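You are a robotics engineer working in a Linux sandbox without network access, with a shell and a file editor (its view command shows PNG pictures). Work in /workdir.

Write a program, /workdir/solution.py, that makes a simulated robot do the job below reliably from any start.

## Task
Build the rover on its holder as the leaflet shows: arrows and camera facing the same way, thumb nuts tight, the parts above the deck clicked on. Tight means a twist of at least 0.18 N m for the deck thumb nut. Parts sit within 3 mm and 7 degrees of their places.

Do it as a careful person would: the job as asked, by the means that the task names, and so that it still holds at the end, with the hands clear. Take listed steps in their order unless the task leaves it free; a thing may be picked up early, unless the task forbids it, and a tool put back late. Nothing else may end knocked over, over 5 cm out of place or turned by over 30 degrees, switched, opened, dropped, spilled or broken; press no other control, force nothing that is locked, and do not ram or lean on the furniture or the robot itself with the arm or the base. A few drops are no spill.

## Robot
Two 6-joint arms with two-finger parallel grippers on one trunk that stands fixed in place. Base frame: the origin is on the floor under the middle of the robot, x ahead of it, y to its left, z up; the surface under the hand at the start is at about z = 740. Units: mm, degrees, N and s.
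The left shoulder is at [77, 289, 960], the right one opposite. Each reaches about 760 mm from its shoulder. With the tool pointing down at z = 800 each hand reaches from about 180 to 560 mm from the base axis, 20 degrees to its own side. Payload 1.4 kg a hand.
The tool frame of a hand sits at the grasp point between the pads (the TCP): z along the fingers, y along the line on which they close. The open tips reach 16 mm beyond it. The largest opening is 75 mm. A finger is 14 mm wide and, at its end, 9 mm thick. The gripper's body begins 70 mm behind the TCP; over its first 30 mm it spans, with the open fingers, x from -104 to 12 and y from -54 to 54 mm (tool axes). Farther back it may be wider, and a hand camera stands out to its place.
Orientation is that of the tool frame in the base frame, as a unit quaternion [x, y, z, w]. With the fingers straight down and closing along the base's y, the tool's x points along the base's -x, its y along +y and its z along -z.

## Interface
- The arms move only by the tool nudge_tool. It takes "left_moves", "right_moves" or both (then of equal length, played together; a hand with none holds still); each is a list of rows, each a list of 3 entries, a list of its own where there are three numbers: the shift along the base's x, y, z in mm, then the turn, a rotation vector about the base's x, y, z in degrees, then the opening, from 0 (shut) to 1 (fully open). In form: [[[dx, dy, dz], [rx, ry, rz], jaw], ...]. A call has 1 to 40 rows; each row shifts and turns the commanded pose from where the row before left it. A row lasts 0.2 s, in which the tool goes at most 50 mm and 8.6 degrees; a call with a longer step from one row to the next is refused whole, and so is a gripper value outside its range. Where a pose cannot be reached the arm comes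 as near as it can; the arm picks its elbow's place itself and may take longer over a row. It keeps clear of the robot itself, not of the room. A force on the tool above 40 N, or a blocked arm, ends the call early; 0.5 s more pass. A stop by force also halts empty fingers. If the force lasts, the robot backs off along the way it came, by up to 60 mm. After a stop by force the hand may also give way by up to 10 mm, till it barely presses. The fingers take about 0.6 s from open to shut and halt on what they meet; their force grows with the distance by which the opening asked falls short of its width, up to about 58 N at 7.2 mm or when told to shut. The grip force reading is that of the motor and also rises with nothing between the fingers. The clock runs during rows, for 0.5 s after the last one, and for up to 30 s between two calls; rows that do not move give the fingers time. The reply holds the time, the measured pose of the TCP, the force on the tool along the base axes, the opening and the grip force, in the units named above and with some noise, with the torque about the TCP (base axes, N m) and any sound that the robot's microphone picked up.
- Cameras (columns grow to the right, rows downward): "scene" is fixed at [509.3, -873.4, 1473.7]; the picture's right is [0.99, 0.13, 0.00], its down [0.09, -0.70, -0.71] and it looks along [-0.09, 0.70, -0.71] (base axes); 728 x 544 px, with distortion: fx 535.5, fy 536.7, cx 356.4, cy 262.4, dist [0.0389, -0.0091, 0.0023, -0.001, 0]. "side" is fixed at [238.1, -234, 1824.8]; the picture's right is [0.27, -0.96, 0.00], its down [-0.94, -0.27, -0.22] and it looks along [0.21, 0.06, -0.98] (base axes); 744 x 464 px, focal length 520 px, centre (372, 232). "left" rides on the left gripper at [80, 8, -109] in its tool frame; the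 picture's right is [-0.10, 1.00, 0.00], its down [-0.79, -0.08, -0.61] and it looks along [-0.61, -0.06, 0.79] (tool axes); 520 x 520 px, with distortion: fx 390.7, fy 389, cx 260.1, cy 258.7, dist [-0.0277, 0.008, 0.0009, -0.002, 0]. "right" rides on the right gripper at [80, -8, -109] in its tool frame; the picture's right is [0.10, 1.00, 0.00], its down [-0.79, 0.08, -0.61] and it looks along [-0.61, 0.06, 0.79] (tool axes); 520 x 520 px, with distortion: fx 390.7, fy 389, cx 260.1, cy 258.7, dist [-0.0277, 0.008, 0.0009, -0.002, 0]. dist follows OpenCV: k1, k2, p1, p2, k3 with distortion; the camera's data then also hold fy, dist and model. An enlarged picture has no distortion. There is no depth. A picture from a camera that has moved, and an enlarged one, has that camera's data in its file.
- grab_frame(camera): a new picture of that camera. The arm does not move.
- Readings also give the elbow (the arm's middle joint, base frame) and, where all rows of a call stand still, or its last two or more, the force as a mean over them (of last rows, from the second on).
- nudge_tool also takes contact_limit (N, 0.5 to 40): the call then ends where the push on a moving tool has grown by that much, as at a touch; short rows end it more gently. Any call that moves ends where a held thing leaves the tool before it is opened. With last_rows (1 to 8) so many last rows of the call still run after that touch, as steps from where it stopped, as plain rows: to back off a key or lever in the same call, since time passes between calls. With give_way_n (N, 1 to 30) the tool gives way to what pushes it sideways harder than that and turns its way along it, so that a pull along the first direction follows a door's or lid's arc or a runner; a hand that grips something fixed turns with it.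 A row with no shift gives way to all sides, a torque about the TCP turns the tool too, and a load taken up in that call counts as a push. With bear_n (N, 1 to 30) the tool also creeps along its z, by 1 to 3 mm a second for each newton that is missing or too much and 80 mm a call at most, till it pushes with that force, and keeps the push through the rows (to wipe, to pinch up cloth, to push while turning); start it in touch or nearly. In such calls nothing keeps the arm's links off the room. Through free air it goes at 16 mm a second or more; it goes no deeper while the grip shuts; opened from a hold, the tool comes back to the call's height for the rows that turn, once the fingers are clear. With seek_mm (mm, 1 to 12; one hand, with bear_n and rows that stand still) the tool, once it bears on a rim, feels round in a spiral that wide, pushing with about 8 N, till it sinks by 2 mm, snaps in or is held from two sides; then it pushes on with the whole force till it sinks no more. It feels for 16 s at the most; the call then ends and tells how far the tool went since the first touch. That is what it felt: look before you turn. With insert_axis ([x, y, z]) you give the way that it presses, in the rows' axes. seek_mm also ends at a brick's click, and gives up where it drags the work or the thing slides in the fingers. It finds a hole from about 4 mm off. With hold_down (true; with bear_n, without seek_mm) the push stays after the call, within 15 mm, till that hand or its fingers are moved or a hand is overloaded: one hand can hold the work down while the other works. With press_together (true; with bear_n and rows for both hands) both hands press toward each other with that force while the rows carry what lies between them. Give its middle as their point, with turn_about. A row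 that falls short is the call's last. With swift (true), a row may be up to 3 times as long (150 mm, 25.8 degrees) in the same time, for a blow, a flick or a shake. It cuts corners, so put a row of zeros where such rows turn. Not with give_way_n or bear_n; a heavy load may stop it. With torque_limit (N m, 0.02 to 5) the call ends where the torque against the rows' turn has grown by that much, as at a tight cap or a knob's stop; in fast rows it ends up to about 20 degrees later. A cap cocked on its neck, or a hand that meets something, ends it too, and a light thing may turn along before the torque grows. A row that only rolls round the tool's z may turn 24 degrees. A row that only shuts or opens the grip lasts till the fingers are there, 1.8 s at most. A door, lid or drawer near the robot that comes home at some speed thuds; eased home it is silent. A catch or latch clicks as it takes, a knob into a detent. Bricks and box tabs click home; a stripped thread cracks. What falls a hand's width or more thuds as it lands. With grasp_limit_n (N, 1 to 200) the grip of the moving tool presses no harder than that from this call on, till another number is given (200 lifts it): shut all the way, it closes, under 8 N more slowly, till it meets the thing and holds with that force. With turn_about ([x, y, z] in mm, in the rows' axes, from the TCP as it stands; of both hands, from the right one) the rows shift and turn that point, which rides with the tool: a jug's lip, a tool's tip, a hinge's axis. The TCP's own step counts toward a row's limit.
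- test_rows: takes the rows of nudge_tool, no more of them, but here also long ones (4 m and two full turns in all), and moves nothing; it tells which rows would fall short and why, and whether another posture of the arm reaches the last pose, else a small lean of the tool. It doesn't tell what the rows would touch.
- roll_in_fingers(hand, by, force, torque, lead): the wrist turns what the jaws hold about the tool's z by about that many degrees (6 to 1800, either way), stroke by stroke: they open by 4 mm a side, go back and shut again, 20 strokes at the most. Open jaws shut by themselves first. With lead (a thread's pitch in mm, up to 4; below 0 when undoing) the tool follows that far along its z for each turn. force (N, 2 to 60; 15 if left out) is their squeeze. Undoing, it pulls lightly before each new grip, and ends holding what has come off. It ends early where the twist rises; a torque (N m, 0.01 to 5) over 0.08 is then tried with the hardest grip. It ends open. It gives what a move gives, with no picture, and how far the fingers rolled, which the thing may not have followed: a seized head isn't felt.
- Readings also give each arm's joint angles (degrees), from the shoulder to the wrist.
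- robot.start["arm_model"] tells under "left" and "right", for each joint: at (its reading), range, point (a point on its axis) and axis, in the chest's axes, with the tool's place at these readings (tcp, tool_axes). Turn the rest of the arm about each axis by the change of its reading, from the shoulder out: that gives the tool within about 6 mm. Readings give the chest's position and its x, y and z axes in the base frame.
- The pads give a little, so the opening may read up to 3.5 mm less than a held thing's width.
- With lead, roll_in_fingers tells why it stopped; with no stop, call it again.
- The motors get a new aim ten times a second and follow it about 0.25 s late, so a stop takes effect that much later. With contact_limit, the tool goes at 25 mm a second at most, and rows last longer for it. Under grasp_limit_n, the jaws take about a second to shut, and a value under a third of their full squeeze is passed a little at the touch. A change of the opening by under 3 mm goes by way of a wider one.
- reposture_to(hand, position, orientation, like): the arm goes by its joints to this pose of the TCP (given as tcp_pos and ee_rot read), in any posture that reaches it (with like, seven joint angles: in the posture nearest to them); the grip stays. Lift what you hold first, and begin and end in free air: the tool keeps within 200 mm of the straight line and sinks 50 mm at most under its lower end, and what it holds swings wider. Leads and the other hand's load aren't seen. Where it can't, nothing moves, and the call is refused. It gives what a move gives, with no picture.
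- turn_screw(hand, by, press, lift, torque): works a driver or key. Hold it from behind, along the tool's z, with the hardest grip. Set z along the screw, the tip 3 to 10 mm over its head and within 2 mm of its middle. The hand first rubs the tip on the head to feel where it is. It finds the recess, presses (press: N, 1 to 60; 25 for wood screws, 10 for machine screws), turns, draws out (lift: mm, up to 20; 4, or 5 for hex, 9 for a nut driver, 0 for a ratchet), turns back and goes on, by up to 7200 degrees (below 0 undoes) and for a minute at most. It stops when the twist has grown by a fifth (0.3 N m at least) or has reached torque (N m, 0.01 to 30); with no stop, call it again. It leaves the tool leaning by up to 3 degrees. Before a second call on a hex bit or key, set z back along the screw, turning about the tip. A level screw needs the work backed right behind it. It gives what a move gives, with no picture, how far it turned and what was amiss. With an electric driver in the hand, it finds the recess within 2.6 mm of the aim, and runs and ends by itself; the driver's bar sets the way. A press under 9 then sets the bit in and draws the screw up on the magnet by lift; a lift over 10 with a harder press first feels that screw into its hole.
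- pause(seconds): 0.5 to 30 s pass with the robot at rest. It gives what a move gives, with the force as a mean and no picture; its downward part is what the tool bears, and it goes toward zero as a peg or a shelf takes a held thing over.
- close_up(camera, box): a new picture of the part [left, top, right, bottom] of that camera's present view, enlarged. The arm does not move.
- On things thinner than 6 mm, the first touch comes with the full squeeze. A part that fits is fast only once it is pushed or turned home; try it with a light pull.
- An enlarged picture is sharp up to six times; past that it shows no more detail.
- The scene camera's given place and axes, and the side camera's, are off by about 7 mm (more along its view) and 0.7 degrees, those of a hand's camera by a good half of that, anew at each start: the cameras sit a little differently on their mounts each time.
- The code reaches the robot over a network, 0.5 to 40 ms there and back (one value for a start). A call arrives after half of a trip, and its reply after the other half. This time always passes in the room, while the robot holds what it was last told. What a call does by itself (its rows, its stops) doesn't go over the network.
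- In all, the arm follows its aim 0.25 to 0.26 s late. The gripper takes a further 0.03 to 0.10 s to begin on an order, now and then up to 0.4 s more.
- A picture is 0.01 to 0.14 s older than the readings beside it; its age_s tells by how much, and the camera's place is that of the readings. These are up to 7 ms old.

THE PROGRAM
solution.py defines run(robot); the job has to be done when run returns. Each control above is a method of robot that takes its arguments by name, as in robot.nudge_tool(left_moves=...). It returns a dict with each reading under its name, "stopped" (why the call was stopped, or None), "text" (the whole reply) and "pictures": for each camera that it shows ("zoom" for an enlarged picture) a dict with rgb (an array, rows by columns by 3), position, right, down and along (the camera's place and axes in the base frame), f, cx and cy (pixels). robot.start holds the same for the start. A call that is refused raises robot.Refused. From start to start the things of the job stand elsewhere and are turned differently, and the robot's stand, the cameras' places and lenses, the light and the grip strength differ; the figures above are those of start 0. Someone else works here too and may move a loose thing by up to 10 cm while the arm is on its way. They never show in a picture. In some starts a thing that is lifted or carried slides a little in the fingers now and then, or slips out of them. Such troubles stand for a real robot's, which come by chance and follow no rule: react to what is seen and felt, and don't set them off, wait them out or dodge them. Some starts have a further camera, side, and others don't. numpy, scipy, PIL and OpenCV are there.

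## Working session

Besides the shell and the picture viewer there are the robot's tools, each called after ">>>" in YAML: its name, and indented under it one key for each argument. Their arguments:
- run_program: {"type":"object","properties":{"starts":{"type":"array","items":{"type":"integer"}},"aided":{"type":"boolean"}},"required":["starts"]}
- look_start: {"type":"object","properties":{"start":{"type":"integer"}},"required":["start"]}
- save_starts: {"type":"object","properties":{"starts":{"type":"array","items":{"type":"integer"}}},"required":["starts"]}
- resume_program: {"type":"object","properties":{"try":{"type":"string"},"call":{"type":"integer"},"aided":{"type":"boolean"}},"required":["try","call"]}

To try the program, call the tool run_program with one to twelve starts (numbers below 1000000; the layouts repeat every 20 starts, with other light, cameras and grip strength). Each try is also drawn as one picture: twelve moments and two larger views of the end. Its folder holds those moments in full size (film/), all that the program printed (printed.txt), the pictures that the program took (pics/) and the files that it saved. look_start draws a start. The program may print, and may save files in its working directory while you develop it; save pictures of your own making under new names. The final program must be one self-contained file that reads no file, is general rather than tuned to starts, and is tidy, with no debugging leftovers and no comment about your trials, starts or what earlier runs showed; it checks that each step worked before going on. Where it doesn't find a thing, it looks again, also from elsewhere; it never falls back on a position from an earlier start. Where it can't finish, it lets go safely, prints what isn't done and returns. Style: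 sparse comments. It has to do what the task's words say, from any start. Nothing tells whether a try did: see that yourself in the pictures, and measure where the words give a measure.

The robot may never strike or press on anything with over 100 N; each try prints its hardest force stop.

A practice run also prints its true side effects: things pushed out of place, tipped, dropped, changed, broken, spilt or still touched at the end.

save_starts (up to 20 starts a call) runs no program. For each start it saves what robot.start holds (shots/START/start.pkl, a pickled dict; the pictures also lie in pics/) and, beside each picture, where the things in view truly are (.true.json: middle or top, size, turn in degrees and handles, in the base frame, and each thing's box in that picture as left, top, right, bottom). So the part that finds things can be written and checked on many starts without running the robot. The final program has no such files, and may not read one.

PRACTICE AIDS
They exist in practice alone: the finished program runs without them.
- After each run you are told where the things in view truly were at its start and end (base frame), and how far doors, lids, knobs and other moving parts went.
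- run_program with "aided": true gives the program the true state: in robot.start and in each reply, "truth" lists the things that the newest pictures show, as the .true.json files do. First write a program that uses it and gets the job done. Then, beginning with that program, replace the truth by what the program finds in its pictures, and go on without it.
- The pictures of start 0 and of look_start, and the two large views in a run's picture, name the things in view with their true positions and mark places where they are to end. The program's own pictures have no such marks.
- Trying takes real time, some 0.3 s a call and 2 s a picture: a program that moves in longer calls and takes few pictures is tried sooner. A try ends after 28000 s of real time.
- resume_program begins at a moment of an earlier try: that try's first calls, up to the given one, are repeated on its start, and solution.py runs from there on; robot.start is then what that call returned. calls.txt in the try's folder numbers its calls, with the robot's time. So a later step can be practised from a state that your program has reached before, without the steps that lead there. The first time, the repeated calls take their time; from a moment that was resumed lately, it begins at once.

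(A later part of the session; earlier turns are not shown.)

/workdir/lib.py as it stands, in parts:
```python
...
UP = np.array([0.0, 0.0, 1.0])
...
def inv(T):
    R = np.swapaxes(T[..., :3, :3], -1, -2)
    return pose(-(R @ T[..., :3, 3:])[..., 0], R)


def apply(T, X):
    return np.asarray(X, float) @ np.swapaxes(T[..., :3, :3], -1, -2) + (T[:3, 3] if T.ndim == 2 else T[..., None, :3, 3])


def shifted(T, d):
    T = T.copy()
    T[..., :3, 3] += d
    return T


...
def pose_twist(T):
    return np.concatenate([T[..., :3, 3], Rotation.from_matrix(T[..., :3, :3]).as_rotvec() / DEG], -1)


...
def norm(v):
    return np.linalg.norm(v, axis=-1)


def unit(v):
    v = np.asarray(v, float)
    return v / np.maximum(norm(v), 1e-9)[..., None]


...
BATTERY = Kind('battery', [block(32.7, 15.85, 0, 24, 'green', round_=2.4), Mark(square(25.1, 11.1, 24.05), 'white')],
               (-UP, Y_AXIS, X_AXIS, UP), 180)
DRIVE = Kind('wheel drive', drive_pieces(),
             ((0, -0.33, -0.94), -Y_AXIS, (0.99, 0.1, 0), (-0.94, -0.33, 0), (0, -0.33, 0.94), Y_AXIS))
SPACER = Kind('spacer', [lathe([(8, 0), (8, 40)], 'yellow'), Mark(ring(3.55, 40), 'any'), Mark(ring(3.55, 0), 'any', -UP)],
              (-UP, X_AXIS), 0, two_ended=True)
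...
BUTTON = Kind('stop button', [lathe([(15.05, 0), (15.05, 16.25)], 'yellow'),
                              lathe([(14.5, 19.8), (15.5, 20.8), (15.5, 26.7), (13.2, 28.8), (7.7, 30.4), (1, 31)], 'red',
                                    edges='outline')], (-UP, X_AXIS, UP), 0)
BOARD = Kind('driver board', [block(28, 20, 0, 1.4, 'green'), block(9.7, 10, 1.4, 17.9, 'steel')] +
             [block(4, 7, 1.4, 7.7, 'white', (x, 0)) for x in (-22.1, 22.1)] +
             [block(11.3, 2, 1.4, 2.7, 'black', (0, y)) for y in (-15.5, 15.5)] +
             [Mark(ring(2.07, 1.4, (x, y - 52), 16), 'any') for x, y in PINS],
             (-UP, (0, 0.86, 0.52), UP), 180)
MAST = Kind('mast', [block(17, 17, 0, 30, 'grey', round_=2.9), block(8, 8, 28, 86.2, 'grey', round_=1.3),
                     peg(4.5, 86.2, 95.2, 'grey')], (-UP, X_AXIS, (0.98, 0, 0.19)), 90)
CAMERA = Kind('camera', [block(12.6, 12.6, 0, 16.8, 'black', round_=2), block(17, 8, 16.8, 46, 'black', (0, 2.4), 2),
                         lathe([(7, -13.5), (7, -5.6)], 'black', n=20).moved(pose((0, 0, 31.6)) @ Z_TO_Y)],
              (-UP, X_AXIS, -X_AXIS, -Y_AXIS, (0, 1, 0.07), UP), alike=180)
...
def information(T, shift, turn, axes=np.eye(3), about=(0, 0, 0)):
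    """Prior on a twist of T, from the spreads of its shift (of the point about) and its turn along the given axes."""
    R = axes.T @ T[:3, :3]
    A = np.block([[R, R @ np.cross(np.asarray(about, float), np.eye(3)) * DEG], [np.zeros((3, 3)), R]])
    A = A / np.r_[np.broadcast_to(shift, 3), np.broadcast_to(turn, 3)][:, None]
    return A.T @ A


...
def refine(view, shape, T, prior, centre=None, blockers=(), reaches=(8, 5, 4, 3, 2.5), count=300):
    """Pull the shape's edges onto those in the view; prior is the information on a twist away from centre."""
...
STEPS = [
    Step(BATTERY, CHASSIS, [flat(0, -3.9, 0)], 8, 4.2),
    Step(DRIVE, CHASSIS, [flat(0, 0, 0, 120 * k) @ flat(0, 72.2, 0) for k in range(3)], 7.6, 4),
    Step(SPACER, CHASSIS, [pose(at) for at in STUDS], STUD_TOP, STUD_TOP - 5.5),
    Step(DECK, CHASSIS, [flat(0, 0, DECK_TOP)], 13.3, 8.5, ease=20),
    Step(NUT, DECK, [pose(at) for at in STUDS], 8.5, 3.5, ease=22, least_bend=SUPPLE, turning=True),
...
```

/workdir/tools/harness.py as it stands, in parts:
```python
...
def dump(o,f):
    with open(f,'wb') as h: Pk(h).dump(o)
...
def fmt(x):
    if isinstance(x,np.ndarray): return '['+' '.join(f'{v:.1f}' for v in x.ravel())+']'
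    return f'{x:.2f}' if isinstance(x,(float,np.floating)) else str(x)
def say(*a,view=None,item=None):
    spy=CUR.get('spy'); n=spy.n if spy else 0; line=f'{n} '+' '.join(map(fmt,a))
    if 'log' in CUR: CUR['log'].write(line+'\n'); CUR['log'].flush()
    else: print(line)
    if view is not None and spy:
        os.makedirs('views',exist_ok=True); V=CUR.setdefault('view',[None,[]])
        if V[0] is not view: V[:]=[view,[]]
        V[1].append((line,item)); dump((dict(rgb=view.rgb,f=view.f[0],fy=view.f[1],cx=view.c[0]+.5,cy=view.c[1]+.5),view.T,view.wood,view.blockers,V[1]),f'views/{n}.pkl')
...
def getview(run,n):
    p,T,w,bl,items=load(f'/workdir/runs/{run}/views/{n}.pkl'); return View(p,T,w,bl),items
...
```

```bash
cd /workdir; awk '$1>=555 && $1<=770' runs/037_start153/say.txt | grep -v 'refit\|grasp' | cut -c1-110
```

```text
556 closed -1.20
559 hold [-0.9 0.0 1.2 -0.2 -0.0 0.1] 0.90 0.97 0.93
559 base [0.8 -1.5 1.7 0.1 0.0 -0.1] 0.85 0.50
560    at [-0.3 0.9 6.2 -0.1 -0.4 0.1]
561    rub [-0.4 1.3 5.8] [-0.9 0.0 6.2]
562    rub [0.2 1.2 5.9] [1.4 0.0 6.2]
563    rub [-0.1 1.0 5.7] [-1.9 0.0 6.2]
564    rub [1.1 1.2 5.7] [2.4 0.0 6.2]
565 started [0.5 -1.3 3.1] 35
567 pull -0.17
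572 regrip -1.80 0 [-0.1 1.2 0.9]
573 stroke [-11.0 28.0 4.0]
577 regrip -1.90 240 [-0.5 1.3 0.9]
578 stroke [-6.0 33.0 6.0]
583 regrip -1.90 480 [0.1 0.4 1.4]
584 stroke [-5.0 6.0 5.0]
588 regrip -1.90 720 [-0.8 2.1 0.8]
589 stroke [-2.0 23.0 1.0]
593 regrip -2.10 960 [-1.1 2.0 1.0]
594 stroke [-7.0 -20.0 6.0]
598 regrip -1.80 1200 [-0.4 1.8 0.0]
599 stroke [9.0 29.0 1.0]
604 regrip -1.40 1440 [-0.9 2.0 1.1]
605 nudge_tool TEXT stopped in row 9 (right hand): the torque grew by the amount asked; the commanded pose is 
607 tighten -73.48 0.98 [0.0 3.0 4.0] 26.10
608 tighten -70.54 0.95 [6.0 -5.0 5.0] 26.10
609 tighten -67.73 1.02 [-5.0 6.0 3.0] 26.10
610 tighten -64.44 0.62 [6.0 -11.0 4.0] 26.10
612 stroke [-6.0 -25.0 7.0]
616 regrip -1.40 1680 [-0.4 1.4 0.3]
617 nudge_tool TEXT stopped in row 13 (right hand): the torque grew by the amount asked; the commanded pose is
619 tighten -56.09 0.84 [0.0 -17.0 7.0] 26.10
620 tighten -53.22 0.80 [-1.0 -11.0 10.0] 26.10
621 tighten -50.54 0.96 [-5.0 1.0 3.0] 26.10
622 tighten -47.58 0.81 [-1.0 -16.0 6.0] 26.10
623 stroke [-6.0 8.0 3.0]
627 regrip -1.50 1920 [-0.8 1.6 1.4]
628 nudge_tool TEXT stopped in row 14 (right hand): the torque grew by the amount asked; the commanded pose is
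630 tighten -50.90 1.54 [-7.0 22.0 10.0] 26.00
631 tighten -48.11 1.35 [6.0 24.0 9.0] 26.00
632 tighten -45.60 1.64 [0.0 22.0 10.0] 26.00
633 tighten -42.50 1.34 [-3.0 20.0 15.0] 26.00
634 tighten -39.51 1.15 [-3.0 -6.0 14.0] 26.00
635 tighten -36.91 1.32 [-10.0 -12.0 15.0] 26.00
636 tighten -34.40 1.60 [-7.0 -14.0 18.0] 26.00
637 tighten -31.61 1.58 [-7.0 -10.0 17.0] 26.00
638 tighten -29.05 1.78 [-12.0 -14.0 21.0] 26.00
639 tighten -26.53 2.03 [-8.0 -15.0 25.0] 26.00
640 tighten -23.99 2.24 [-8.0 8.0 30.0] 26.00
641 tighten -21.37 2.38 [-7.0 -7.0 27.0] 26.00
642 tighten -18.69 2.44 [-1.0 -6.0 36.0] 26.00
645 == thumb nut [473.2 89.3 744.8] left seat None 3.24 1.68 0.00 1378.20 False
655 closed -1.30
658 hold [-0.3 -0.3 2.3 -0.1 0.6 0.0] 0.91 0.96 0.97
659    at [-0.1 0.3 -2.5 0.2 0.2 0.1]
662 == thumb nut [383.9 32.3 747.2] right seat 2 2.32 15.00 15.00 1411.30 False
674 closed -1.50
677 hold [-2.1 0.2 -0.5 0.1 0.2 0.0] 0.93 0.96 0.96
677 base [2.2 -0.6 0.6 -0.1 -0.1 -0.0] 0.84 0.36
678    at [0.1 0.4 7.0 0.3 0.3 -0.1]
679    rub [-0.3 0.8 6.4] [-0.9 0.0 7.0]
680    rub [-0.1 1.0 6.6] [1.4 0.0 7.0]
681    rub [0.8 1.5 6.9] [-1.9 0.0 7.0]
682    rub [0.4 1.1 6.5] [2.4 0.0 7.0]
683 started [3.0 -2.3 5.0] 21
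685 pull 0.24
690 regrip -1.40 0 [-2.5 -0.2 3.4]
691 stroke [33.0 -28.0 2.0]
695 regrip -1.30 159 [-2.8 -0.5 3.4]
696 stroke [17.0 -9.0 6.0]
701 regrip -1.60 318 [-2.4 0.7 3.9]
702 stroke [24.0 -33.0 5.0]
706 regrip -1.80 477 [-2.1 0.6 3.2]
707 stroke [32.0 -34.0 3.0]
711 regrip -1.60 636 [-2.3 0.1 2.8]
712 stroke [30.0 -18.0 5.0]
716 regrip -1.40 795 [-3.1 0.3 2.5]
717 stroke [25.0 -24.0 4.0]
721 regrip -1.30 954 [-2.5 -0.1 2.4]
722 stroke [33.0 -31.0 1.0]
727 regrip -1.30 1113 [-2.6 0.3 3.8]
728 stroke [29.0 -33.0 8.0]
732 regrip -1.80 1272 [-2.6 0.8 3.2]
733 stroke [29.0 -29.0 1.0]
737 regrip -1.70 1431 [-2.4 -0.1 3.4]
738 stroke [30.0 -22.0 -6.0]
742 regrip -1.40 1590 [-2.5 0.5 2.8]
743 stroke [36.0 -31.0 3.0]
748 regrip -1.20 1749 [-2.8 1.3 3.1]
749 stroke [21.0 -21.0 5.0]
753 regrip -1.50 1908 [-2.3 0.8 2.7]
754 stroke [19.0 -25.0 6.0]
758 regrip -1.80 2067 [-2.0 0.3 2.9]
759 nudge_tool TEXT stopped in row 17 (right hand): the torque grew by the amount asked; the commanded pose is
761 tighten -2.51 1.57 [-10.0 -15.0 22.0] 25.70
762 tighten 0.17 1.82 [9.0 -18.0 25.0] 25.70
763 tighten 3.10 1.81 [-9.0 -15.0 24.0] 25.70
764 tighten 5.75 2.08 [2.0 -6.0 29.0] 25.70
765 tighten 8.23 2.54 [-6.0 -13.0 35.0] 25.70
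768 == stop button [586.6 -568.4 754.3] right seat None 2.26 30.27 30.00 1705.40 False
```

```bash
cd /workdir; awk '$1>=399 && $1<=500' runs/037_start157/say.txt | grep -v 'refit\|grasp' | cut -c1-110; awk '$1>=500' runs/037_start157/say.txt | grep base | head -20;  awk '$1>=765 && $1<=850' runs/037_start153/say.txt | grep base; cat tools/zs.py | head -30
```

```text
399 base [0.4 0.1 0.5 -0.1 0.2 0.2] 0.63 0.67
399 inspect battery [0.4 -0.5 0.6 0.6 -0.5 -0.2] 0.93 0.86 0.96
399 inspect wheel drive [-0.4 -0.3 0.4 0.6 0.1 -0.2] 0.78 0.87 0.99
399 inspect wheel drive [-0.1 0.3 -0.4 0.5 -0.5 0.0] 0.77 0.69 0.97
399 inspect wheel drive [-0.2 0.0 -0.4 -0.0 0.5 -0.4] 0.77 0.79 0.68
399 inspect spacer [0.3 -0.5 -0.8 0.2 -0.2 -0.0] 0.78 0.78 0.86
399 inspect spacer [1.6 0.7 0.7 -1.4 1.6 0.1] 0.80 0.88 0.91
399 inspect spacer [-0.8 1.0 0.8 -3.9 2.0 -0.1] 0.74 0.80 0.89
399 == deck [417.7 -423.3 755.8] right seat 0 0.35 1.42 0.00 744.50 False
403 base [-1.1 -1.9 0.3 0.2 -0.4 0.3] 0.54 0.60
410 nudge_tool TEXT stopped in row 1 (right hand): the held thing left the tool; the commanded pose is now the
412 closed -0.90
415 hold [0.3 -1.5 -0.9 0.4 -0.0 0.1] 0.58 1.00 0.74
416    at [-0.3 1.5 14.8 0.2 0.2 -0.1]
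417    rub [-1.8 2.5 15.0] [-0.9 0.0 14.8]
418    rub [1.7 2.4 15.1] [1.4 0.0 14.8]
419    rub [-1.8 -0.1 8.0] [-1.9 0.0 14.8]
420    at [1.9 0.8 2.0 0.2 0.0 -0.1]
422 hold [0.2 -1.6 -1.0 0.5 -0.1 -0.1] 0.62 1.00 0.73
422 seated [-0.9 -0.1 1.4 0.2 0.2 0.1]
425 == thumb nut [356.0 99.3 746.4] right seat 1 0.45 0.71 0.00 790.80 False
433 closed -1.70
437 hold [0.2 0.1 0.8 -0.0 0.8 0.0] 0.82 0.97 0.93
437 base [0.5 0.5 2.4 0.1 -0.2 0.5] 0.64 0.55
438    at [0.3 -0.1 4.6 0.1 0.2 -0.2]
439    rub [-0.1 0.9 4.7] [-0.9 0.0 4.6]
440    rub [-0.5 0.5 4.0] [1.4 0.0 4.6]
441    rub [0.2 0.4 4.8] [-1.9 0.0 4.6]
442    rub [-0.1 -0.0 4.4] [2.4 0.0 4.6]
443 started [1.5 0.2 4.8] 34
445 pull 6.45
448    at [0.8 -0.2 30.4 0.0 0.2 0.0]
451 hold [0.1 0.1 0.9 -0.0 0.8 0.0] 0.83 0.97 0.93
451 base [-0.3 0.4 2.5 -0.1 -0.2 0.6] 0.66 0.54
452    at [-0.2 -0.0 4.4 0.1 -0.1 -0.1]
453    rub [0.0 -0.7 4.6] [0.7 -0.6 4.4]
454    rub [-0.8 0.5 4.2] [-1.0 1.0 4.4]
455    rub [0.4 -0.4 4.7] [1.4 -1.3 4.4]
456    rub [-0.8 0.6 4.0] [-1.8 1.6 4.4]
457 started [1.4 -1.3 5.1] 34
459 pull 7.34
462    at [-0.4 0.3 31.6 -0.3 -0.0 -0.0]
465 hold [0.1 0.1 0.9 -0.0 0.8 0.0] 0.84 0.97 0.93
465 base [-0.2 0.8 2.4 0.0 -0.2 0.6] 0.64 0.54
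466    at [0.4 0.6 4.9 0.2 -0.1 0.0]
467    rub [0.3 -0.4 4.1] [-0.1 0.9 4.9]
468    rub [0.5 0.1 4.8] [0.1 -1.4 4.9]
469    rub [-2.3 -0.6 4.2] [-0.1 1.9 4.9]
470    rub [-0.5 -0.9 4.8] [0.2 -2.4 4.9]
471    rub [-0.7 0.9 4.4] [-0.2 2.9 4.9]
472    rub [-0.0 -1.8 4.6] [0.2 -3.4 4.9]
473    rub [0.1 1.2 4.1] [-0.3 3.9 4.9]
474    rub [-0.7 -2.6 4.8] [0.3 -4.4 4.9]
475 started [-0.6 0.1 4.9] 34
477 pull 7.83
480    at [0.2 -0.2 30.4 0.2 -0.0 -0.0]
483 hold [0.1 0.1 0.9 -0.0 0.8 0.0] 0.80 0.97 0.93
483 base [-0.3 0.4 2.6 -0.1 -0.2 0.7] 0.68 0.55
484    at [-0.8 -0.2 4.6 0.4 0.5 -0.3]
485    rub [-0.8 -0.1 4.6] [-0.6 -0.7 4.6]
486    rub [-2.4 1.9 2.0] [0.9 1.1 4.6]
487 started [3.7 -8.1 2.2] 34
489 pull 0.47
494 regrip -1.90 0 [1.6 2.9 1.4]
495 stroke [-4.0 25.0 5.0]
499 regrip -2.10 240 [2.5 2.3 2.8]
500 stroke [5.0 3.0 8.0]
625 base [-1.3 1.7 1.8 -0.0 -0.0 -0.4] 0.48 0.47
640 base [-1.2 2.3 2.0 -0.1 -0.1 -0.2] 0.49 0.49
654 base [-1.4 2.4 1.9 -0.1 -0.1 -0.2] 0.48 0.50
669 base [-1.2 2.2 1.8 -0.1 -0.1 -0.3] 0.49 0.48
840 base [2.4 1.5 2.7 -0.0 0.3 -0.1] 0.58 0.39
854 base [1.6 1.7 3.1 -0.0 0.3 -0.2] 0.55 0.41
872 base [2.0 1.5 3.1 -0.1 0.3 -0.1] 0.55 0.40
886 base [1.8 1.8 3.3 0.0 0.2 -0.1] 0.57 0.40
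900 base [1.8 1.9 3.2 -0.0 0.2 -0.0] 0.55 0.40
929 base [1.7 1.4 2.7 -0.1 0.2 -0.2] 0.83 0.37
943 base [1.8 1.9 2.7 -0.1 0.2 -0.2] 0.82 0.38
961 base [2.0 1.6 2.7 -0.1 0.2 -0.1] 0.76 0.39
975 base [1.7 1.4 2.7 -0.1 0.2 -0.2] 0.75 0.39
989 base [1.8 1.8 2.6 -0.1 0.2 -0.2] 0.79 0.38
1085 base [1.7 -0.1 2.6 -0.0 0.3 -0.4] 0.62 0.70
1107 base [2.7 -0.0 2.0 0.0 0.2 -0.5] 0.65 0.70
1129 base [2.1 0.0 2.4 0.0 0.3 -0.5] 0.66 0.71
1151 base [2.5 0.2 2.5 0.1 0.3 -0.5] 0.65 0.70
1173 base [2.4 0.2 2.0 0.0 0.2 -0.5] 0.65 0.70
1210 base [1.1 0.2 2.5 -0.4 0.0 -0.3] 0.69 0.63
803 base [-0.4 0.1 1.9 0.0 -0.2 -0.0] 0.73 0.69
825 base [-1.9 7.8 3.9 -0.3 -0.1 -2.7] 0.55 0.67
833 base [-1.6 9.7 2.9 -0.4 -0.6 -2.8] 0.64 0.56
848 base [0.9 3.1 3.5 -0.3 0.8 -0.3] 0.31 0.41
# zs.py run:n[:k] ... zoomed overlays of the k-th item (default all) around the first item
from harness import *
from dv import mont
def crop(run,n,k=None,px=390,plain=False):
    v,items=getview(run,n); its=[i for _,i in items if i]; its=its if k is None else [its[k]]
    if its:
        sh,T=its[0]; c=v.project(apply(T,sh.centre)); h=np.clip(1.25*sh.radius*v.scale(apply(T,sh.centre)),40,260)
    else: c=np.array([260,260.]); h=260
    s=px/(2*h); M=np.array([[s,0,px/2-s*c[0]],[0,s,px/2-s*c[1]]]); im=cv2.warpAffine(v.rgb,M,(px,px),flags=cv2.INTER_CUBIC)
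    im=(255*(im/255)**.75).astype('u1')
    for sh,T in [] if plain else its:
        for p in edge_points(v,sh,T,500)[1]*s+M[:,2]: cv2.circle(im,tuple(p.round().astype(int).tolist()),1,(255,0,255),-1 if px>450 else 0) if 0 else im.__setitem__((int(np.clip(round(p[1]),0,px-1)),int(np.clip(round(p[0]),0,px-1))),(255,0,255))
    return im
if __name__=='__main__':
    ims=[];lab=[];px=int(os.environ.get('S',390))
    for a in sys.argv[1:]:
        w=a.split(':'); run=w[0] if '_' in w[0] else sorted(d for d in os.listdir('runs') if d.endswith('_start'+w[0]))[-1]
        ims.append(crop(run,w[1],int(w[2]) if len(w)>2 and w[2]!='p' else None,px,w[-1]=='p')); lab.append(a)
    mont(ims,'v/a.png',min(len(ims),1600//px),labels=lab)
```

```bash
cd /workdir; S=520 ./py tools/zs.py 157:437:1 157:625:1 157:840:1 153:677:1 153:803:1 153:825:1
```

```text
(no output)
```

View /workdir/v/a.png

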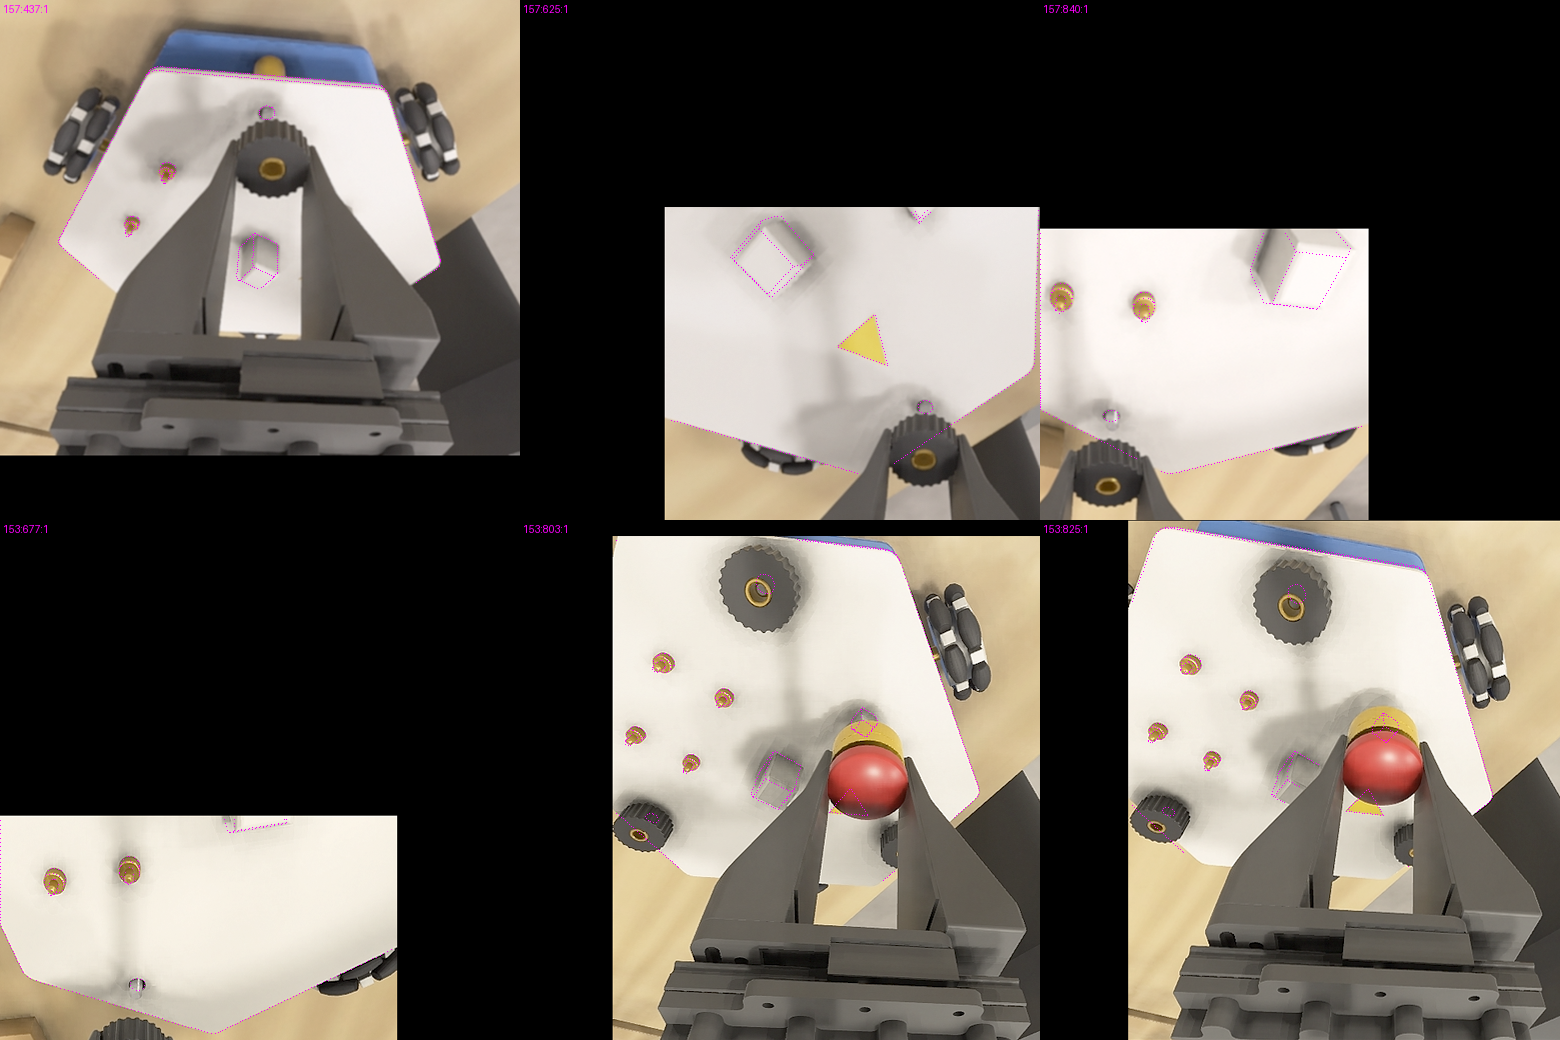

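```bash
cd /workdir; awk '$1>=787 && $1<=836' runs/037_start153/say.txt | grep -v 'refit\|grasp' | cut -c1-110;  awk '$1>=1080 && $1<=1295' runs/037_start157/say.txt | grep -v 'refit\|grasp' | awk '/   at/{n++; if (n%3) next} {print}' | cut -c1-110
```

```text
787 == stop button [529.9 -399.9 755.5] right seat 0 0.39 0.00 0.00 1733.60 False
800 closed -1.70
803 hold [0.7 0.1 2.4 0.2 -0.3 -0.0] 0.92 0.89 0.96
803 base [-0.4 0.1 1.9 0.0 -0.2 -0.0] 0.73 0.69
804    at [-0.5 2.1 6.0 0.3 -0.2 0.1]
805    at [0.1 -0.5 5.6 -0.4 0.1 -0.2]
806    at [-0.1 -0.4 6.0 -0.3 -0.1 -0.0]
807    at [0.5 -0.3 6.3 -0.5 -0.2 -0.1]
808    at [0.9 0.2 6.1 -0.4 -0.6 0.1]
809    at [0.5 0.0 6.3 -0.4 -0.3 0.1]
810    at [0.3 -0.1 6.3 -0.3 -0.4 -0.1]
811    at [0.7 -0.1 6.3 -0.2 -0.5 -0.0]
812    at [1.0 -0.1 6.2 0.0 -0.6 0.0]
813    at [1.0 -0.4 6.1 0.2 -0.5 0.1]
814    at [0.8 -0.9 6.2 0.1 -0.3 -0.2]
815    at [1.2 -0.7 5.7 0.3 -0.5 -0.1]
816    at [1.3 -0.9 5.2 0.4 -0.4 -0.1]
817    at [1.5 -0.9 5.1 0.5 -0.4 0.0]
818    at [1.5 -0.7 4.2 0.3 -0.2 1.0]
819    at [1.7 -0.6 4.2 0.5 -0.4 3.3]
820    at [1.5 -1.1 3.6 0.4 -0.3 3.9]
822    at [-2.0 5.7 17.0 -0.4 0.9 1.1]
825 hold [0.3 0.1 2.4 0.2 -0.4 0.0] 0.92 0.88 0.96
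825 base [-1.9 7.8 3.9 -0.3 -0.1 -2.7] 0.55 0.67
826    at [-1.1 -0.4 8.1 -0.5 0.4 0.6]
827    rub [-0.2 -0.2 7.8] [0.7 -0.6 8.1]
828    rub [-0.5 0.6 8.2] [-1.0 1.0 8.1]
829    rub [-0.8 1.4 0.7] [1.4 -1.3 8.1]
830    at [-0.2 0.1 0.4 0.1 -0.2 0.0]
831 nudge_tool TEXT heard: snap
833 hold [0.2 0.1 2.3 0.1 0.2 0.0] 0.86 0.85 0.91
833 base [-1.6 9.7 2.9 -0.4 -0.6 -2.8] 0.64 0.56
833 seated [0.2 1.7 -0.6 -0.1 0.3 -0.3]
836 == driver board [614.5 -266.7 748.6] right seat 0 4.53 26.02 26.25 1814.80 False
1082 closed -1.60
1085 slid 0.74 [1.9 0.2 1.7 -0.3 0.3 0.1]
1085 hold [4.7 -0.1 -3.2 -0.5 -2.2 0.1] 0.89 0.90 0.97
1085 base [1.7 -0.1 2.6 -0.0 0.3 -0.4] 0.62 0.70
1088    at [-0.1 0.5 6.1 -0.1 -0.3 -0.1]
1091    at [1.4 0.3 5.8 -0.1 -0.1 -0.1]
1094    at [2.4 0.1 6.3 -0.5 0.2 0.1]
1097    at [3.4 -0.3 6.1 -0.5 0.2 -0.0]
1100    at [4.1 -0.4 6.2 -1.1 -0.1 -0.0]
1104    at [-0.4 -0.4 31.7 -0.0 0.0 -0.1]
1107 hold [4.9 -0.1 -3.5 -0.3 -2.3 0.1] 0.88 0.89 0.97
1107 base [2.7 -0.0 2.0 0.0 0.2 -0.5] 0.65 0.70
1110    at [0.4 -0.4 6.9 -0.0 -0.1 -0.3]
1113    at [1.1 1.3 6.9 -0.1 -0.1 -0.3]
1116    at [2.4 0.8 6.9 -0.3 0.4 -0.3]
1119    at [3.2 0.6 6.9 -0.7 0.1 0.0]
1122    at [3.4 0.7 6.9 -0.5 -0.2 0.0]
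1126    at [-0.0 0.4 32.7 0.0 -0.1 0.1]
1129 hold [4.9 -0.1 -3.4 -0.2 -2.3 0.0] 0.89 0.89 0.97
1129 base [2.1 0.0 2.4 0.0 0.3 -0.5] 0.66 0.71
1132    at [0.6 0.1 6.3 -0.2 -0.2 -0.1]
1135    at [1.8 -0.0 6.4 -0.2 0.0 -0.4]
1138    at [3.0 -0.2 6.4 -0.7 0.1 -0.2]
1141    at [3.3 -0.2 6.3 -0.5 -0.0 0.1]
1144    at [4.6 0.3 6.5 -0.6 -0.4 -0.3]
1148    at [-1.0 0.6 30.7 0.1 0.1 0.0]
1151 hold [4.9 -0.1 -3.3 -0.1 -2.4 0.0] 0.89 0.89 0.97
1151 base [2.5 0.2 2.5 0.1 0.3 -0.5] 0.65 0.70
1154    at [0.3 -0.1 6.1 -0.1 -0.0 0.2]
1157    at [0.9 0.6 6.1 -0.0 0.0 -0.2]
1160    at [2.2 0.3 6.1 -0.4 0.4 -0.2]
1163    at [2.8 0.2 6.3 -0.4 -0.2 -0.1]
1166    at [3.5 0.7 5.9 -0.5 -0.2 0.1]
1170    at [0.4 -0.7 31.2 -0.1 0.3 -0.1]
1173 hold [4.9 -0.1 -3.4 0.0 -2.4 -0.0] 0.89 0.89 0.97
1173 base [2.4 0.2 2.0 0.0 0.2 -0.5] 0.65 0.70
1176    at [0.2 0.5 6.4 -0.1 0.2 -0.3]
1179    at [1.2 -0.2 6.6 -0.1 0.0 -0.3]
1182    at [2.0 0.5 6.7 -0.2 0.2 -0.2]
1185    at [3.0 0.2 6.7 -0.6 0.4 -0.2]
1188    at [3.7 0.6 6.8 -0.6 -0.0 -0.1]
1192    at [0.6 -0.2 31.6 0.1 0.1 -0.1]
1195 hold [5.1 -0.0 -3.7 0.3 -2.4 -0.0] 0.86 0.96 0.97
1199 == stop button [408.3 -303.0 755.5] right seat 0 0.52 0.00 0.00 2691.60 False
1207 closed -1.40
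1210 hold [-1.2 -0.2 0.1 0.1 -0.4 0.0] 0.89 0.92 0.96
1210 base [1.1 0.2 2.5 -0.4 0.0 -0.3] 0.69 0.63
1212    at [0.1 -0.5 5.6 -0.0 0.4 0.5]
1215    at [0.6 -1.3 5.5 -0.4 -0.1 0.0]
1218    at [0.2 -0.6 5.7 -0.1 -0.1 -0.1]
1221    at [0.5 0.6 5.4 -0.2 -0.3 -0.0]
1224    at [1.2 0.8 5.4 0.1 -0.3 0.2]
1227    at [2.2 0.8 6.2 0.4 -0.9 -0.0]
1232 hold [-1.1 -0.2 0.1 0.2 -0.4 -0.0] 0.88 0.92 0.95
1232 base [1.2 0.4 2.4 -0.3 0.0 -0.3] 0.67 0.63
1234    at [0.3 -0.3 5.6 -0.2 0.3 0.4]
1237    at [0.5 -0.4 5.8 -0.4 0.1 0.2]
1240    at [1.0 1.2 5.6 -0.2 -0.2 -0.0]
1243    at [1.4 1.5 5.7 -0.3 -0.5 0.0]
1246    at [2.3 1.7 6.0 -0.0 -0.5 0.1]
1249    at [4.6 -0.9 4.8 0.1 -0.6 -0.0]
1254 hold [-1.1 -0.2 0.0 0.2 -0.4 -0.0] 0.89 0.92 0.95
1254 base [1.0 0.3 2.3 -0.3 0.1 -0.4] 0.68 0.62
1256    at [0.3 -0.3 5.8 -0.1 0.2 0.3]
1259    at [0.8 1.7 4.0 -0.4 -0.3 1.6]
1262    at [2.8 3.5 3.8 -0.2 -0.6 3.9]
1265    at [2.8 1.2 3.4 -0.3 -0.5 3.7]
1268    at [1.5 -0.6 3.1 -0.2 -0.2 3.2]
1277 hold [-3.2 -0.2 -0.8 -0.0 -0.1 -0.0] 0.88 0.90 0.95
1277 base [5.2 3.2 4.7 -0.6 -0.1 -1.8] 0.54 0.61
1278    at [0.7 -2.1 7.2 0.1 0.6 0.3]
1281    at [1.0 -0.5 7.0 -0.7 0.0 -0.1]
1284    at [1.0 0.2 7.1 -0.4 -0.3 -0.1]
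1287    at [0.3 0.3 6.8 -0.2 -0.3 0.1]
1290 nudge_tool TEXT heard: snap
1292 hold [-3.2 0.0 -0.7 -0.0 -1.2 0.0] 0.79 0.92 0.94
1292 base [3.1 3.9 3.1 -0.1 0.2 -1.5] 0.52 0.54
1292 seated [1.2 -1.3 -2.4 -2.1 -0.8 -70.7]
1295 == driver board [608.6 -312.1 748.7] right seat 0 1.45 22.47 22.50 2874.60 False
```

```bash
cd /workdir; cat > dev/contact.py <<'E'
from harness import *
import glob,re
H={'spacer':53.3,'thumb':9.3,'stop':10,'driver':7,'mast':23,'camera':9,'deck':13.3}
nums=lambda s:[np.array(x.split(),float) for x in re.findall(r'\[(.*?)\]',s)]
rows=[]
for d in sorted(glob.glob('runs/03[67]_start*')):
    L=[l.rstrip() for l in open(d+'/say.txt')]; kind=None; i=0
    for i,l in enumerate(L):
        w=l.split()
        if len(w)<3: continue
        if w[1]=='==': kind=w[2]; arm='left' in l
        if w[1]=='base' and kind in H and i+1<len(L) and L[i+1].split()[1]=='at' and 'grasp' not in L[i+1]:
            n=int(w[0]); b=nums(l)[0]; a=nums(L[i+1])[0]; j=i+2; R=[]
            while L[j].split()[1]=='rub': R.append(nums(L[j])[0]); j+=1
            try: v,items=getview(d.split('/')[1],n)
            except Exception: continue
            held=items[0][1][1][:3,3]; s=held-[0,0,22]-v.T[:3,3]; h=unit(s[:2]); tan=norm(s[:2])/-s[2]; c=np.array([-h[1],h[0]])
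            if a[2]<H[kind]-8: rows.append((d[-3:],kind,n,arm,np.nan,tan,b[2],a[:2]@h,a[:2]@c,'direct')); continue
            if R and R[-1][2]<a[2]-2: rows.append((d[-3:],kind,n,arm,a[2]-H[kind],tan,b[2],R[-1][:2]@h,R[-1][:2]@c,f'drop{len(R)}'))
            elif R: rows.append((d[-3:],kind,n,arm,a[2]-H[kind],tan,b[2],np.mean(R,0)[:2]@h,np.mean(R,0)[:2]@c,f'stay{len(R)}'))
pickle.dump(rows,open('/tmp/contact.pkl','wb'))
for k in H:
    r=[x for x in rows if x[1]==k]; print(k,len(r),'direct',sum(x[-1]=='direct' for x in r))
    for x in sorted([x for x in r if x[-1][:4]=='drop'],key=lambda x:x[4]): print('   ',x[0],x[2],'L' if x[3] else 'R',*[f'{v:5.1f}' for v in x[4:9]],x[9])
    print('    stay dz',np.round(np.percentile([x[4] for x in r if x[-1][:4]=='stay'] or [0],[5,25,50,75,95]),1))
E
./py dev/contact.py
```

```text
spacer 113 direct 37
    146 411 R  -5.4   0.4   1.5   1.0  -5.8 drop2
    120 395 L  -5.3   1.1  -0.8   2.0  -0.8 drop1
    153 384 L  -5.2   1.2   0.5   0.8  -0.3 drop1
    152 480 L  -5.0   1.4   2.0   1.7  -0.4 drop1
    151 302 L  -4.7   1.3  -0.2   1.6  -2.2 drop1
    122 275 R  -3.9   0.5   2.3   1.3  -2.1 drop1
    128 390 R  -3.8   0.5   1.6   1.2  -1.5 drop3
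    151 280 R  -3.7   0.3   2.6   3.3   0.2 drop1
    143 340 R  -3.2   0.5   1.1   1.7  -1.8 drop5
    158 195 R  -3.1   0.4   1.1   1.5  -0.9 drop5
    120 347 R  -3.0   0.5   0.8   3.4  -0.7 drop2
    136 335 R  -2.9   0.9   1.7   1.7  -1.4 drop1
    134 346 R  -2.8   0.5   1.2   1.6   0.2 drop3
    128 258 R  -2.7   0.5   1.6  13.1  -1.6 drop6
    159 233 R  -2.7   0.5   1.9   1.8  -1.4 drop3
    150 222 R  -2.6   0.6   1.1   0.8   0.2 drop2
    152 454 R  -2.5   0.4   2.2   4.1   0.0 drop4
    158 221 R  -2.4   0.3   2.1   0.5  -0.6 drop5
    134 375 R  -2.3   0.5   1.5   3.0  -0.7 drop2
    120 268 R  -2.0   0.5   1.1   3.0   0.1 drop4
    124 387 L  -1.9   0.6  -0.0   3.0  -2.1 drop3
    147 248 R  -1.9   0.9   1.3   1.1  -1.5 drop1
    150 244 R  -1.9   0.4   1.9   2.0  -1.8 drop4
    159 210 R  -1.9   0.5   0.9  -0.0  -0.5 drop3
    124 624 L  -1.8   1.0   0.6   1.8   0.6 drop3
    124 430 L  -1.6   0.6   0.1   2.1  -2.4 drop3
    124 476 L  -1.6   0.6  -0.8   2.1  -1.7 drop3
    134 202 R  -1.6   0.5   0.8   2.8  -0.8 drop2
    120 291 R  -1.5   0.6   0.9  -0.1  -1.9 drop3
    120 316 R  -1.5   0.6   1.1  -0.2  -0.7 drop3
    124 370 L  -1.4   0.6  -0.3   2.6  -0.8 drop3
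    124 410 L  -1.4   0.6  -0.0   2.4  -2.1 drop1
    128 403 R  -1.4   0.6   0.6  10.4   6.2 drop6
    120 303 R  -1.3   0.6   0.9  -0.5  -0.6 drop3
    120 461 L  -1.3   1.2  -1.8  -0.9   0.0 drop1
    128 189 R  -1.3   0.5   0.4   3.5  -0.4 drop4
    157 385 L  -1.3   0.2   0.1   2.5  -1.1 drop3
    124 501 L  -1.1   0.6  -0.7   0.8  -1.1 drop3
    134 292 R  -1.1   0.6   1.2   1.2  -2.5 drop3
    134 281 R  -1.0   0.5   1.1   0.2  -0.8 drop1
    124 488 L  -0.9   0.6  -0.8   1.4  -1.7 drop3
    128 489 R  -0.8   1.3  -0.1   0.4  -1.0 drop3
    124 513 L  -0.7   0.6  -1.0   1.2  -0.9 drop3
    128 368 R  -0.7   0.5  -0.0   1.5   0.3 drop3
    124 563 L  -0.5   1.0   0.2   1.9  -0.9 drop1
    153 303 R   0.0   1.0  -0.0   1.5  -0.9 drop3
    120 454 L   0.5   1.1  -1.6  -1.4  -0.7 drop1
    120 376 L   0.7   1.2  -1.9  -0.9  -0.8 drop1
    120 468 L   1.2   1.1  -2.1  -1.1  -0.7 drop2
    stay dz [-2.9 -2.5 -1.7 -0.9 -0.3]
thumb 92 direct 0
    146 802 R  -5.1   0.4   0.8   2.8  -1.8 drop7
    157 483 R  -4.7   0.6   2.6   2.9   0.8 drop2
    143 622 R  -4.4   0.5   2.1   3.8  -0.9 drop8
    152 810 R  -4.4   0.6   1.9   2.5  -0.5 drop8
    157 669 R  -4.3   0.6   1.8   2.5   1.1 drop6
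    158 427 R  -4.1   0.6   1.6   3.2  -1.7 drop7
    147 322 R  -4.0   0.3   1.6  -0.7  -0.8 drop6
    152 639 R  -4.0   0.6   1.9   3.6  -1.3 drop6
    152 981 R  -3.8   0.9   1.3  -5.0   6.9 drop6
    152 1077 R  -3.3   0.9   1.3   5.1  -0.1 drop7
    159 689 R  -3.3   0.9   2.6   3.3   0.7 drop5
    151 559 R  -2.8   1.0   1.4   2.8  -0.5 drop4
    124 819 L  -0.7   1.1   2.6  -0.3  -0.4 drop2
    stay dz [-5.1 -4.6 -4.1 -3.7 -2.5]
stop 2 direct 0
    153 825 R  -1.9   0.5   3.9   1.6  -0.2 drop3
    stay dz [-1.9 -1.9 -1.9 -1.9 -1.9]
driver 15 direct 0
    128 869 R  -3.1   0.5   2.2   0.5  -0.9 drop3
    122 886 R  -2.2   0.5   2.7   0.9  -0.9 drop1
    134 845 R  -2.1   0.5   2.2   0.1  -0.8 drop3
    124 1148 R  -1.1   0.9   2.3   0.1   1.8 drop1
    124 1125 R  -0.7   0.9   2.1   0.5   2.9 drop1
    stay dz [-2.8 -2.4 -2.  -1.2 -0. ]
mast 15 direct 6
    147 748 R  -3.2   0.3   2.9  -0.6  -0.9 drop6
    128 905 R  -2.9   0.8   2.4   0.5  -2.0 drop6
    124 1520 L  -2.7   0.4   1.9   1.7  -1.9 drop2
    157 1431 R  -2.7   0.5   4.7   1.1   4.5 drop4
    120 1037 R  -2.2   0.3   2.2  -0.4  -2.0 drop4
    134 905 R  -1.1   0.4   2.5  -1.2  -2.1 drop1
    stay dz [-4.5 -3.5 -2.2 -1.4 -0.8]
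camera 22 direct 5
    153 977 R   0.6   1.0   3.5   1.6   0.4 drop4
    153 989 R   0.6   1.0   3.5   1.5  -0.1 drop5
    153 1246 R   2.7   0.5   1.0  -2.0  -2.0 drop5
    157 1481 R   3.7   0.4  -0.5   0.5  -2.4 drop4
    stay dz [0.6 0.7 2.  2.6 2.9]
deck 0 direct 0
    stay dz [0. 0. 0. 0. 0.]
```

```bash
cd /workdir; cat > dev/seated.py <<'E'
from harness import *
import glob,re
KS={'spacer':SPACER,'stop':BUTTON,'driver':BOARD,'mast':MAST,'camera':CAMERA,'battery':BATTERY,'wheel':DRIVE}
nums=lambda s:[np.array(x.split(),float) for x in re.findall(r'\[(.*?)\]',s)]
rows={k:[] for k in KS}
for d in sorted(glob.glob('runs/03[67]_start*')):
    if d[-3:] in('153','157'): continue
    L=[l.rstrip() for l in open(d+'/say.txt')]; kind=None; last=None
    for i,l in enumerate(L):
        w=l.split()
        if len(w)<3: continue
        if w[1]=='==': kind=w[2]; last=None
        if w[1]=='base' and kind in KS:
            try: v,items=getview(d.split('/')[1],int(w[0]))
            except Exception: continue
            held=[it for t,it in items if it and ' hold ' in t]; base=[it for t,it in items if it and ' base ' in t]
            if not held: continue
            Th,Tb=held[0][1],base[0][1]; st=[s for s in STEPS if s.kind is KS[kind]][0]
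            seat=min((Tb@s for s in st.seats),key=lambda T:norm(T[:2,3]-Th[:2,3]))[:3,3]
            s=seat-v.T[:3,3]; h=unit(s[:2]); B=np.array([[*h,0],[-h[1],h[0],0],[0,0,1]])
            if L[i+1].split()[1]=='seated' and last is not None and norm(Th[:3,3]-seat)<7 and float(w[-2])>.55:
                hold_then=v.T@inv(last[2])@last[1]
                rows[kind].append(np.r_[B@(Th[:3,3]-seat),B@(seat-last[0]),B@(Th[:3,3]-hold_then[:3,3]),B@(hold_then[:3,3]-last[0])])
            last=(seat,Th,v.T)
print('held-seat when seated | seat now - seat at hover | hold change | net (old hold, old seat)')
for k,r in rows.items():
    r=np.array(r); print(f'{k:8s}',len(r),fmt(np.median(r,0)),'\n   sd      ',fmt(1.48*np.median(abs(r-np.median(r,0)),0)))
E
./py dev/seated.py
```

```text
held-seat when seated | seat now - seat at hover | hold change | net (old hold, old seat)
spacer   68 [-0.6 -0.0 -2.1 0.2 0.3 -0.4 -2.2 0.1 -0.4 1.8 0.3 -1.8] 
   sd       [1.8 0.3 1.0 0.9 1.0 0.5 1.5 0.2 0.6 1.3 0.8 1.1]
stop     13 [1.9 -0.0 -2.2 0.7 -0.0 -1.0 0.4 0.2 -0.2 2.3 -0.3 -2.7] 
   sd       [0.3 0.2 0.5 0.9 0.3 0.4 0.3 0.1 0.4 1.0 0.4 1.2]
driver   23 [0.9 -0.0 -0.9 0.3 0.3 -0.8 0.1 0.0 0.1 1.4 0.1 -1.8] 
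   sd       [0.2 0.1 0.2 1.2 0.7 0.8 0.1 0.0 0.1 0.6 0.7 0.8]
mast     15 [-0.5 0.0 -0.4 0.4 0.4 -1.2 -0.1 -0.0 0.4 -0.4 -0.8 -2.2] 
   sd       [0.7 2.8 0.6 1.2 0.8 0.9 0.3 0.1 0.3 1.1 1.9 1.3]
camera   29 [-1.0 -0.2 0.1 0.3 0.2 -0.4 -0.1 -0.0 0.2 -0.3 0.1 -0.6] 
   sd       [1.1 0.3 1.4 0.5 0.7 0.9 0.1 0.1 0.2 1.1 0.7 1.4]
battery  14 [-1.3 0.1 2.6 0.6 -0.1 -0.4 -0.2 -0.0 0.4 -0.7 -0.1 1.4] 
   sd       [0.4 0.2 0.7 0.5 0.6 0.7 0.3 0.1 0.2 0.8 0.6 0.9]
wheel    53 [-0.0 0.1 1.1 0.4 -0.0 -0.4 -0.2 0.1 0.6 0.4 0.2 0.1] 
   sd       [0.4 0.4 0.4 0.6 0.7 0.3 0.2 0.2 0.2 0.6 0.9 0.5]
```

```bash
cd /workdir; cat > dev/seated2.py <<'E'
from harness import *
import glob,re
KS={'spacer':SPACER,'stop':BUTTON,'driver':BOARD,'mast':MAST,'camera':CAMERA,'battery':BATTERY,'wheel':DRIVE}
rows={k:[] for k in KS}; atg={}
for d in sorted(glob.glob('runs/03[67]_start*')):
    if d[-3:] in('153','157'): continue
    L=[l.rstrip() for l in open(d+'/say.txt')]; kind=None; cnt={}
    for i,l in enumerate(L):
        w=l.split()
        if len(w)<3: continue
        if w[1]=='==': kind=w[2]; arm='L' if 'left' in l else 'R'
        if w[1]=='closed' and L[i-1].split()[2]=='grasp' and kind in('spacer','stop','thumb','mast','battery','driver','camera'):
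            v,items=getview(d.split('/')[1],int(L[i-1].split()[0])); sh,T=items[-1][1]
            if T[2,3]<745 and T[2,2]>.9 or kind=='spacer' and T[2,3]<785:
                f=refine(v,sh,T,information(T,8,(.5,.5,2),about=sh.centre),reaches=(4,3,2.5,2.5,2.5))
                atg.setdefault((kind,arm),[]).append(apply(f.T,sh.centre)[2]-740-sh.centre[2])
        if w[1]=='seated' and kind in KS and cnt.get(kind,0)<3:
            try: v,items=getview(d.split('/')[1],int(w[0]))
            except Exception: continue
            held=[it for t,it in items if it and ' hold ' in t]; base=[it for t,it in items if it and ' base ' in t]
            if not held or not base: continue
            (sh,Th),(sb,Tb)=held[0],base[0]; st=[s for s in STEPS if s.kind is KS[kind]][0]
            fb=refine(v,sb,Tb,information(Tb,8,(.4,.4,1)),blockers=[(sh,Th)],reaches=(4,3,2.5,2.5),count=500)
            seat=min((fb.T@s for s in st.seats),key=lambda T:norm(T[:2,3]-Th[:2,3]))
            T0=min((seat@t for t in st.kind.twins),key=lambda T:norm(pose_twist(inv(T)@Th)[3:]))
            if norm(apply(Th,sh.centre)-apply(T0,sh.centre))>6 or fb.found<.55: continue
            T1=shifted(T0,apply(Th,sh.centre)-apply(T0,sh.centre))
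            f=refine(v,sh,T1,information(T1,8,(.5,.5,1),about=sh.centre),blockers=[(sb,fb.T)],reaches=(4,3,2.5,2.5,2.5))
            c=apply(T0,sh.centre); s=unit(c-v.T[:3,3]); a=unit(np.cross(UP,s)); B=np.array([s,a,np.cross(s,a)]); cnt[kind]=cnt.get(kind,0)+1
            rows[kind].append(np.r_[B@(apply(f.T,sh.centre)-c),B@(apply(Th,sh.centre)-c),f.found])
print('free fit: sight, across, up | as run')
for k,r in rows.items():
    r=np.array(r); print(f'{k:8s}',len(r),fmt(np.median(r,0)),'sd',fmt(1.48*np.median(abs(r-np.median(r,0)),0)))
print('free z at grasp')
for k,r in sorted(atg.items()): print(k,len(r),fmt(np.percentile(r,[16,50,84])))
E
./py dev/seated2.py
```

```text
free fit: sight, across, up | as run
spacer   4 [0.5 0.1 -0.0 0.8 0.0 0.2 0.9] sd [1.7 0.2 0.4 1.3 0.1 0.5 0.0]
stop     12 [3.0 -0.1 0.3 2.9 -0.0 0.3 0.9] sd [0.5 0.5 0.2 0.5 0.4 0.1 0.1]
driver   3 [1.3 -0.6 0.1 1.6 -0.6 0.1 0.8] sd [0.1 0.0 0.3 0.0 0.0 0.2 0.0]
mast     10 [0.2 -1.8 -0.7 0.1 -1.8 -0.7 0.7] sd [0.7 0.3 0.5 0.8 0.3 0.7 0.1]
camera   19 [-1.0 -0.2 -0.9 -0.8 -0.2 -0.9 0.7] sd [1.4 0.3 0.5 2.8 0.3 0.5 0.1]
battery  14 [-3.1 0.2 0.3 -3.0 0.2 0.3 0.9] sd [0.6 0.2 0.4 0.8 0.2 0.3 0.0]
wheel    28 [-0.6 0.3 0.5 -0.6 0.3 0.6 0.8] sd [0.4 0.4 0.4 0.6 0.3 0.3 0.1]
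free z at grasp
('battery', 'L') 6 [0.2 1.7 2.7]
('battery', 'R') 22 [-0.3 0.4 1.3]
('camera', 'L') 1 [0.4 0.4 0.4]
('camera', 'R') 22 [-0.3 0.5 2.3]
('driver', 'R') 14 [0.2 1.7 2.2]
('mast', 'L') 1 [0.1 0.1 0.1]
('mast', 'R') 19 [-0.2 1.5 4.2]
('spacer', 'L') 29 [-2.2 -0.3 1.5]
('spacer', 'R') 53 [-1.9 -1.0 0.0]
('stop', 'R') 18 [-1.8 0.6 3.4]
('thumb', 'L') 24 [-1.9 0.4 1.4]
('thumb', 'R') 56 [-1.3 -0.2 0.8]
```

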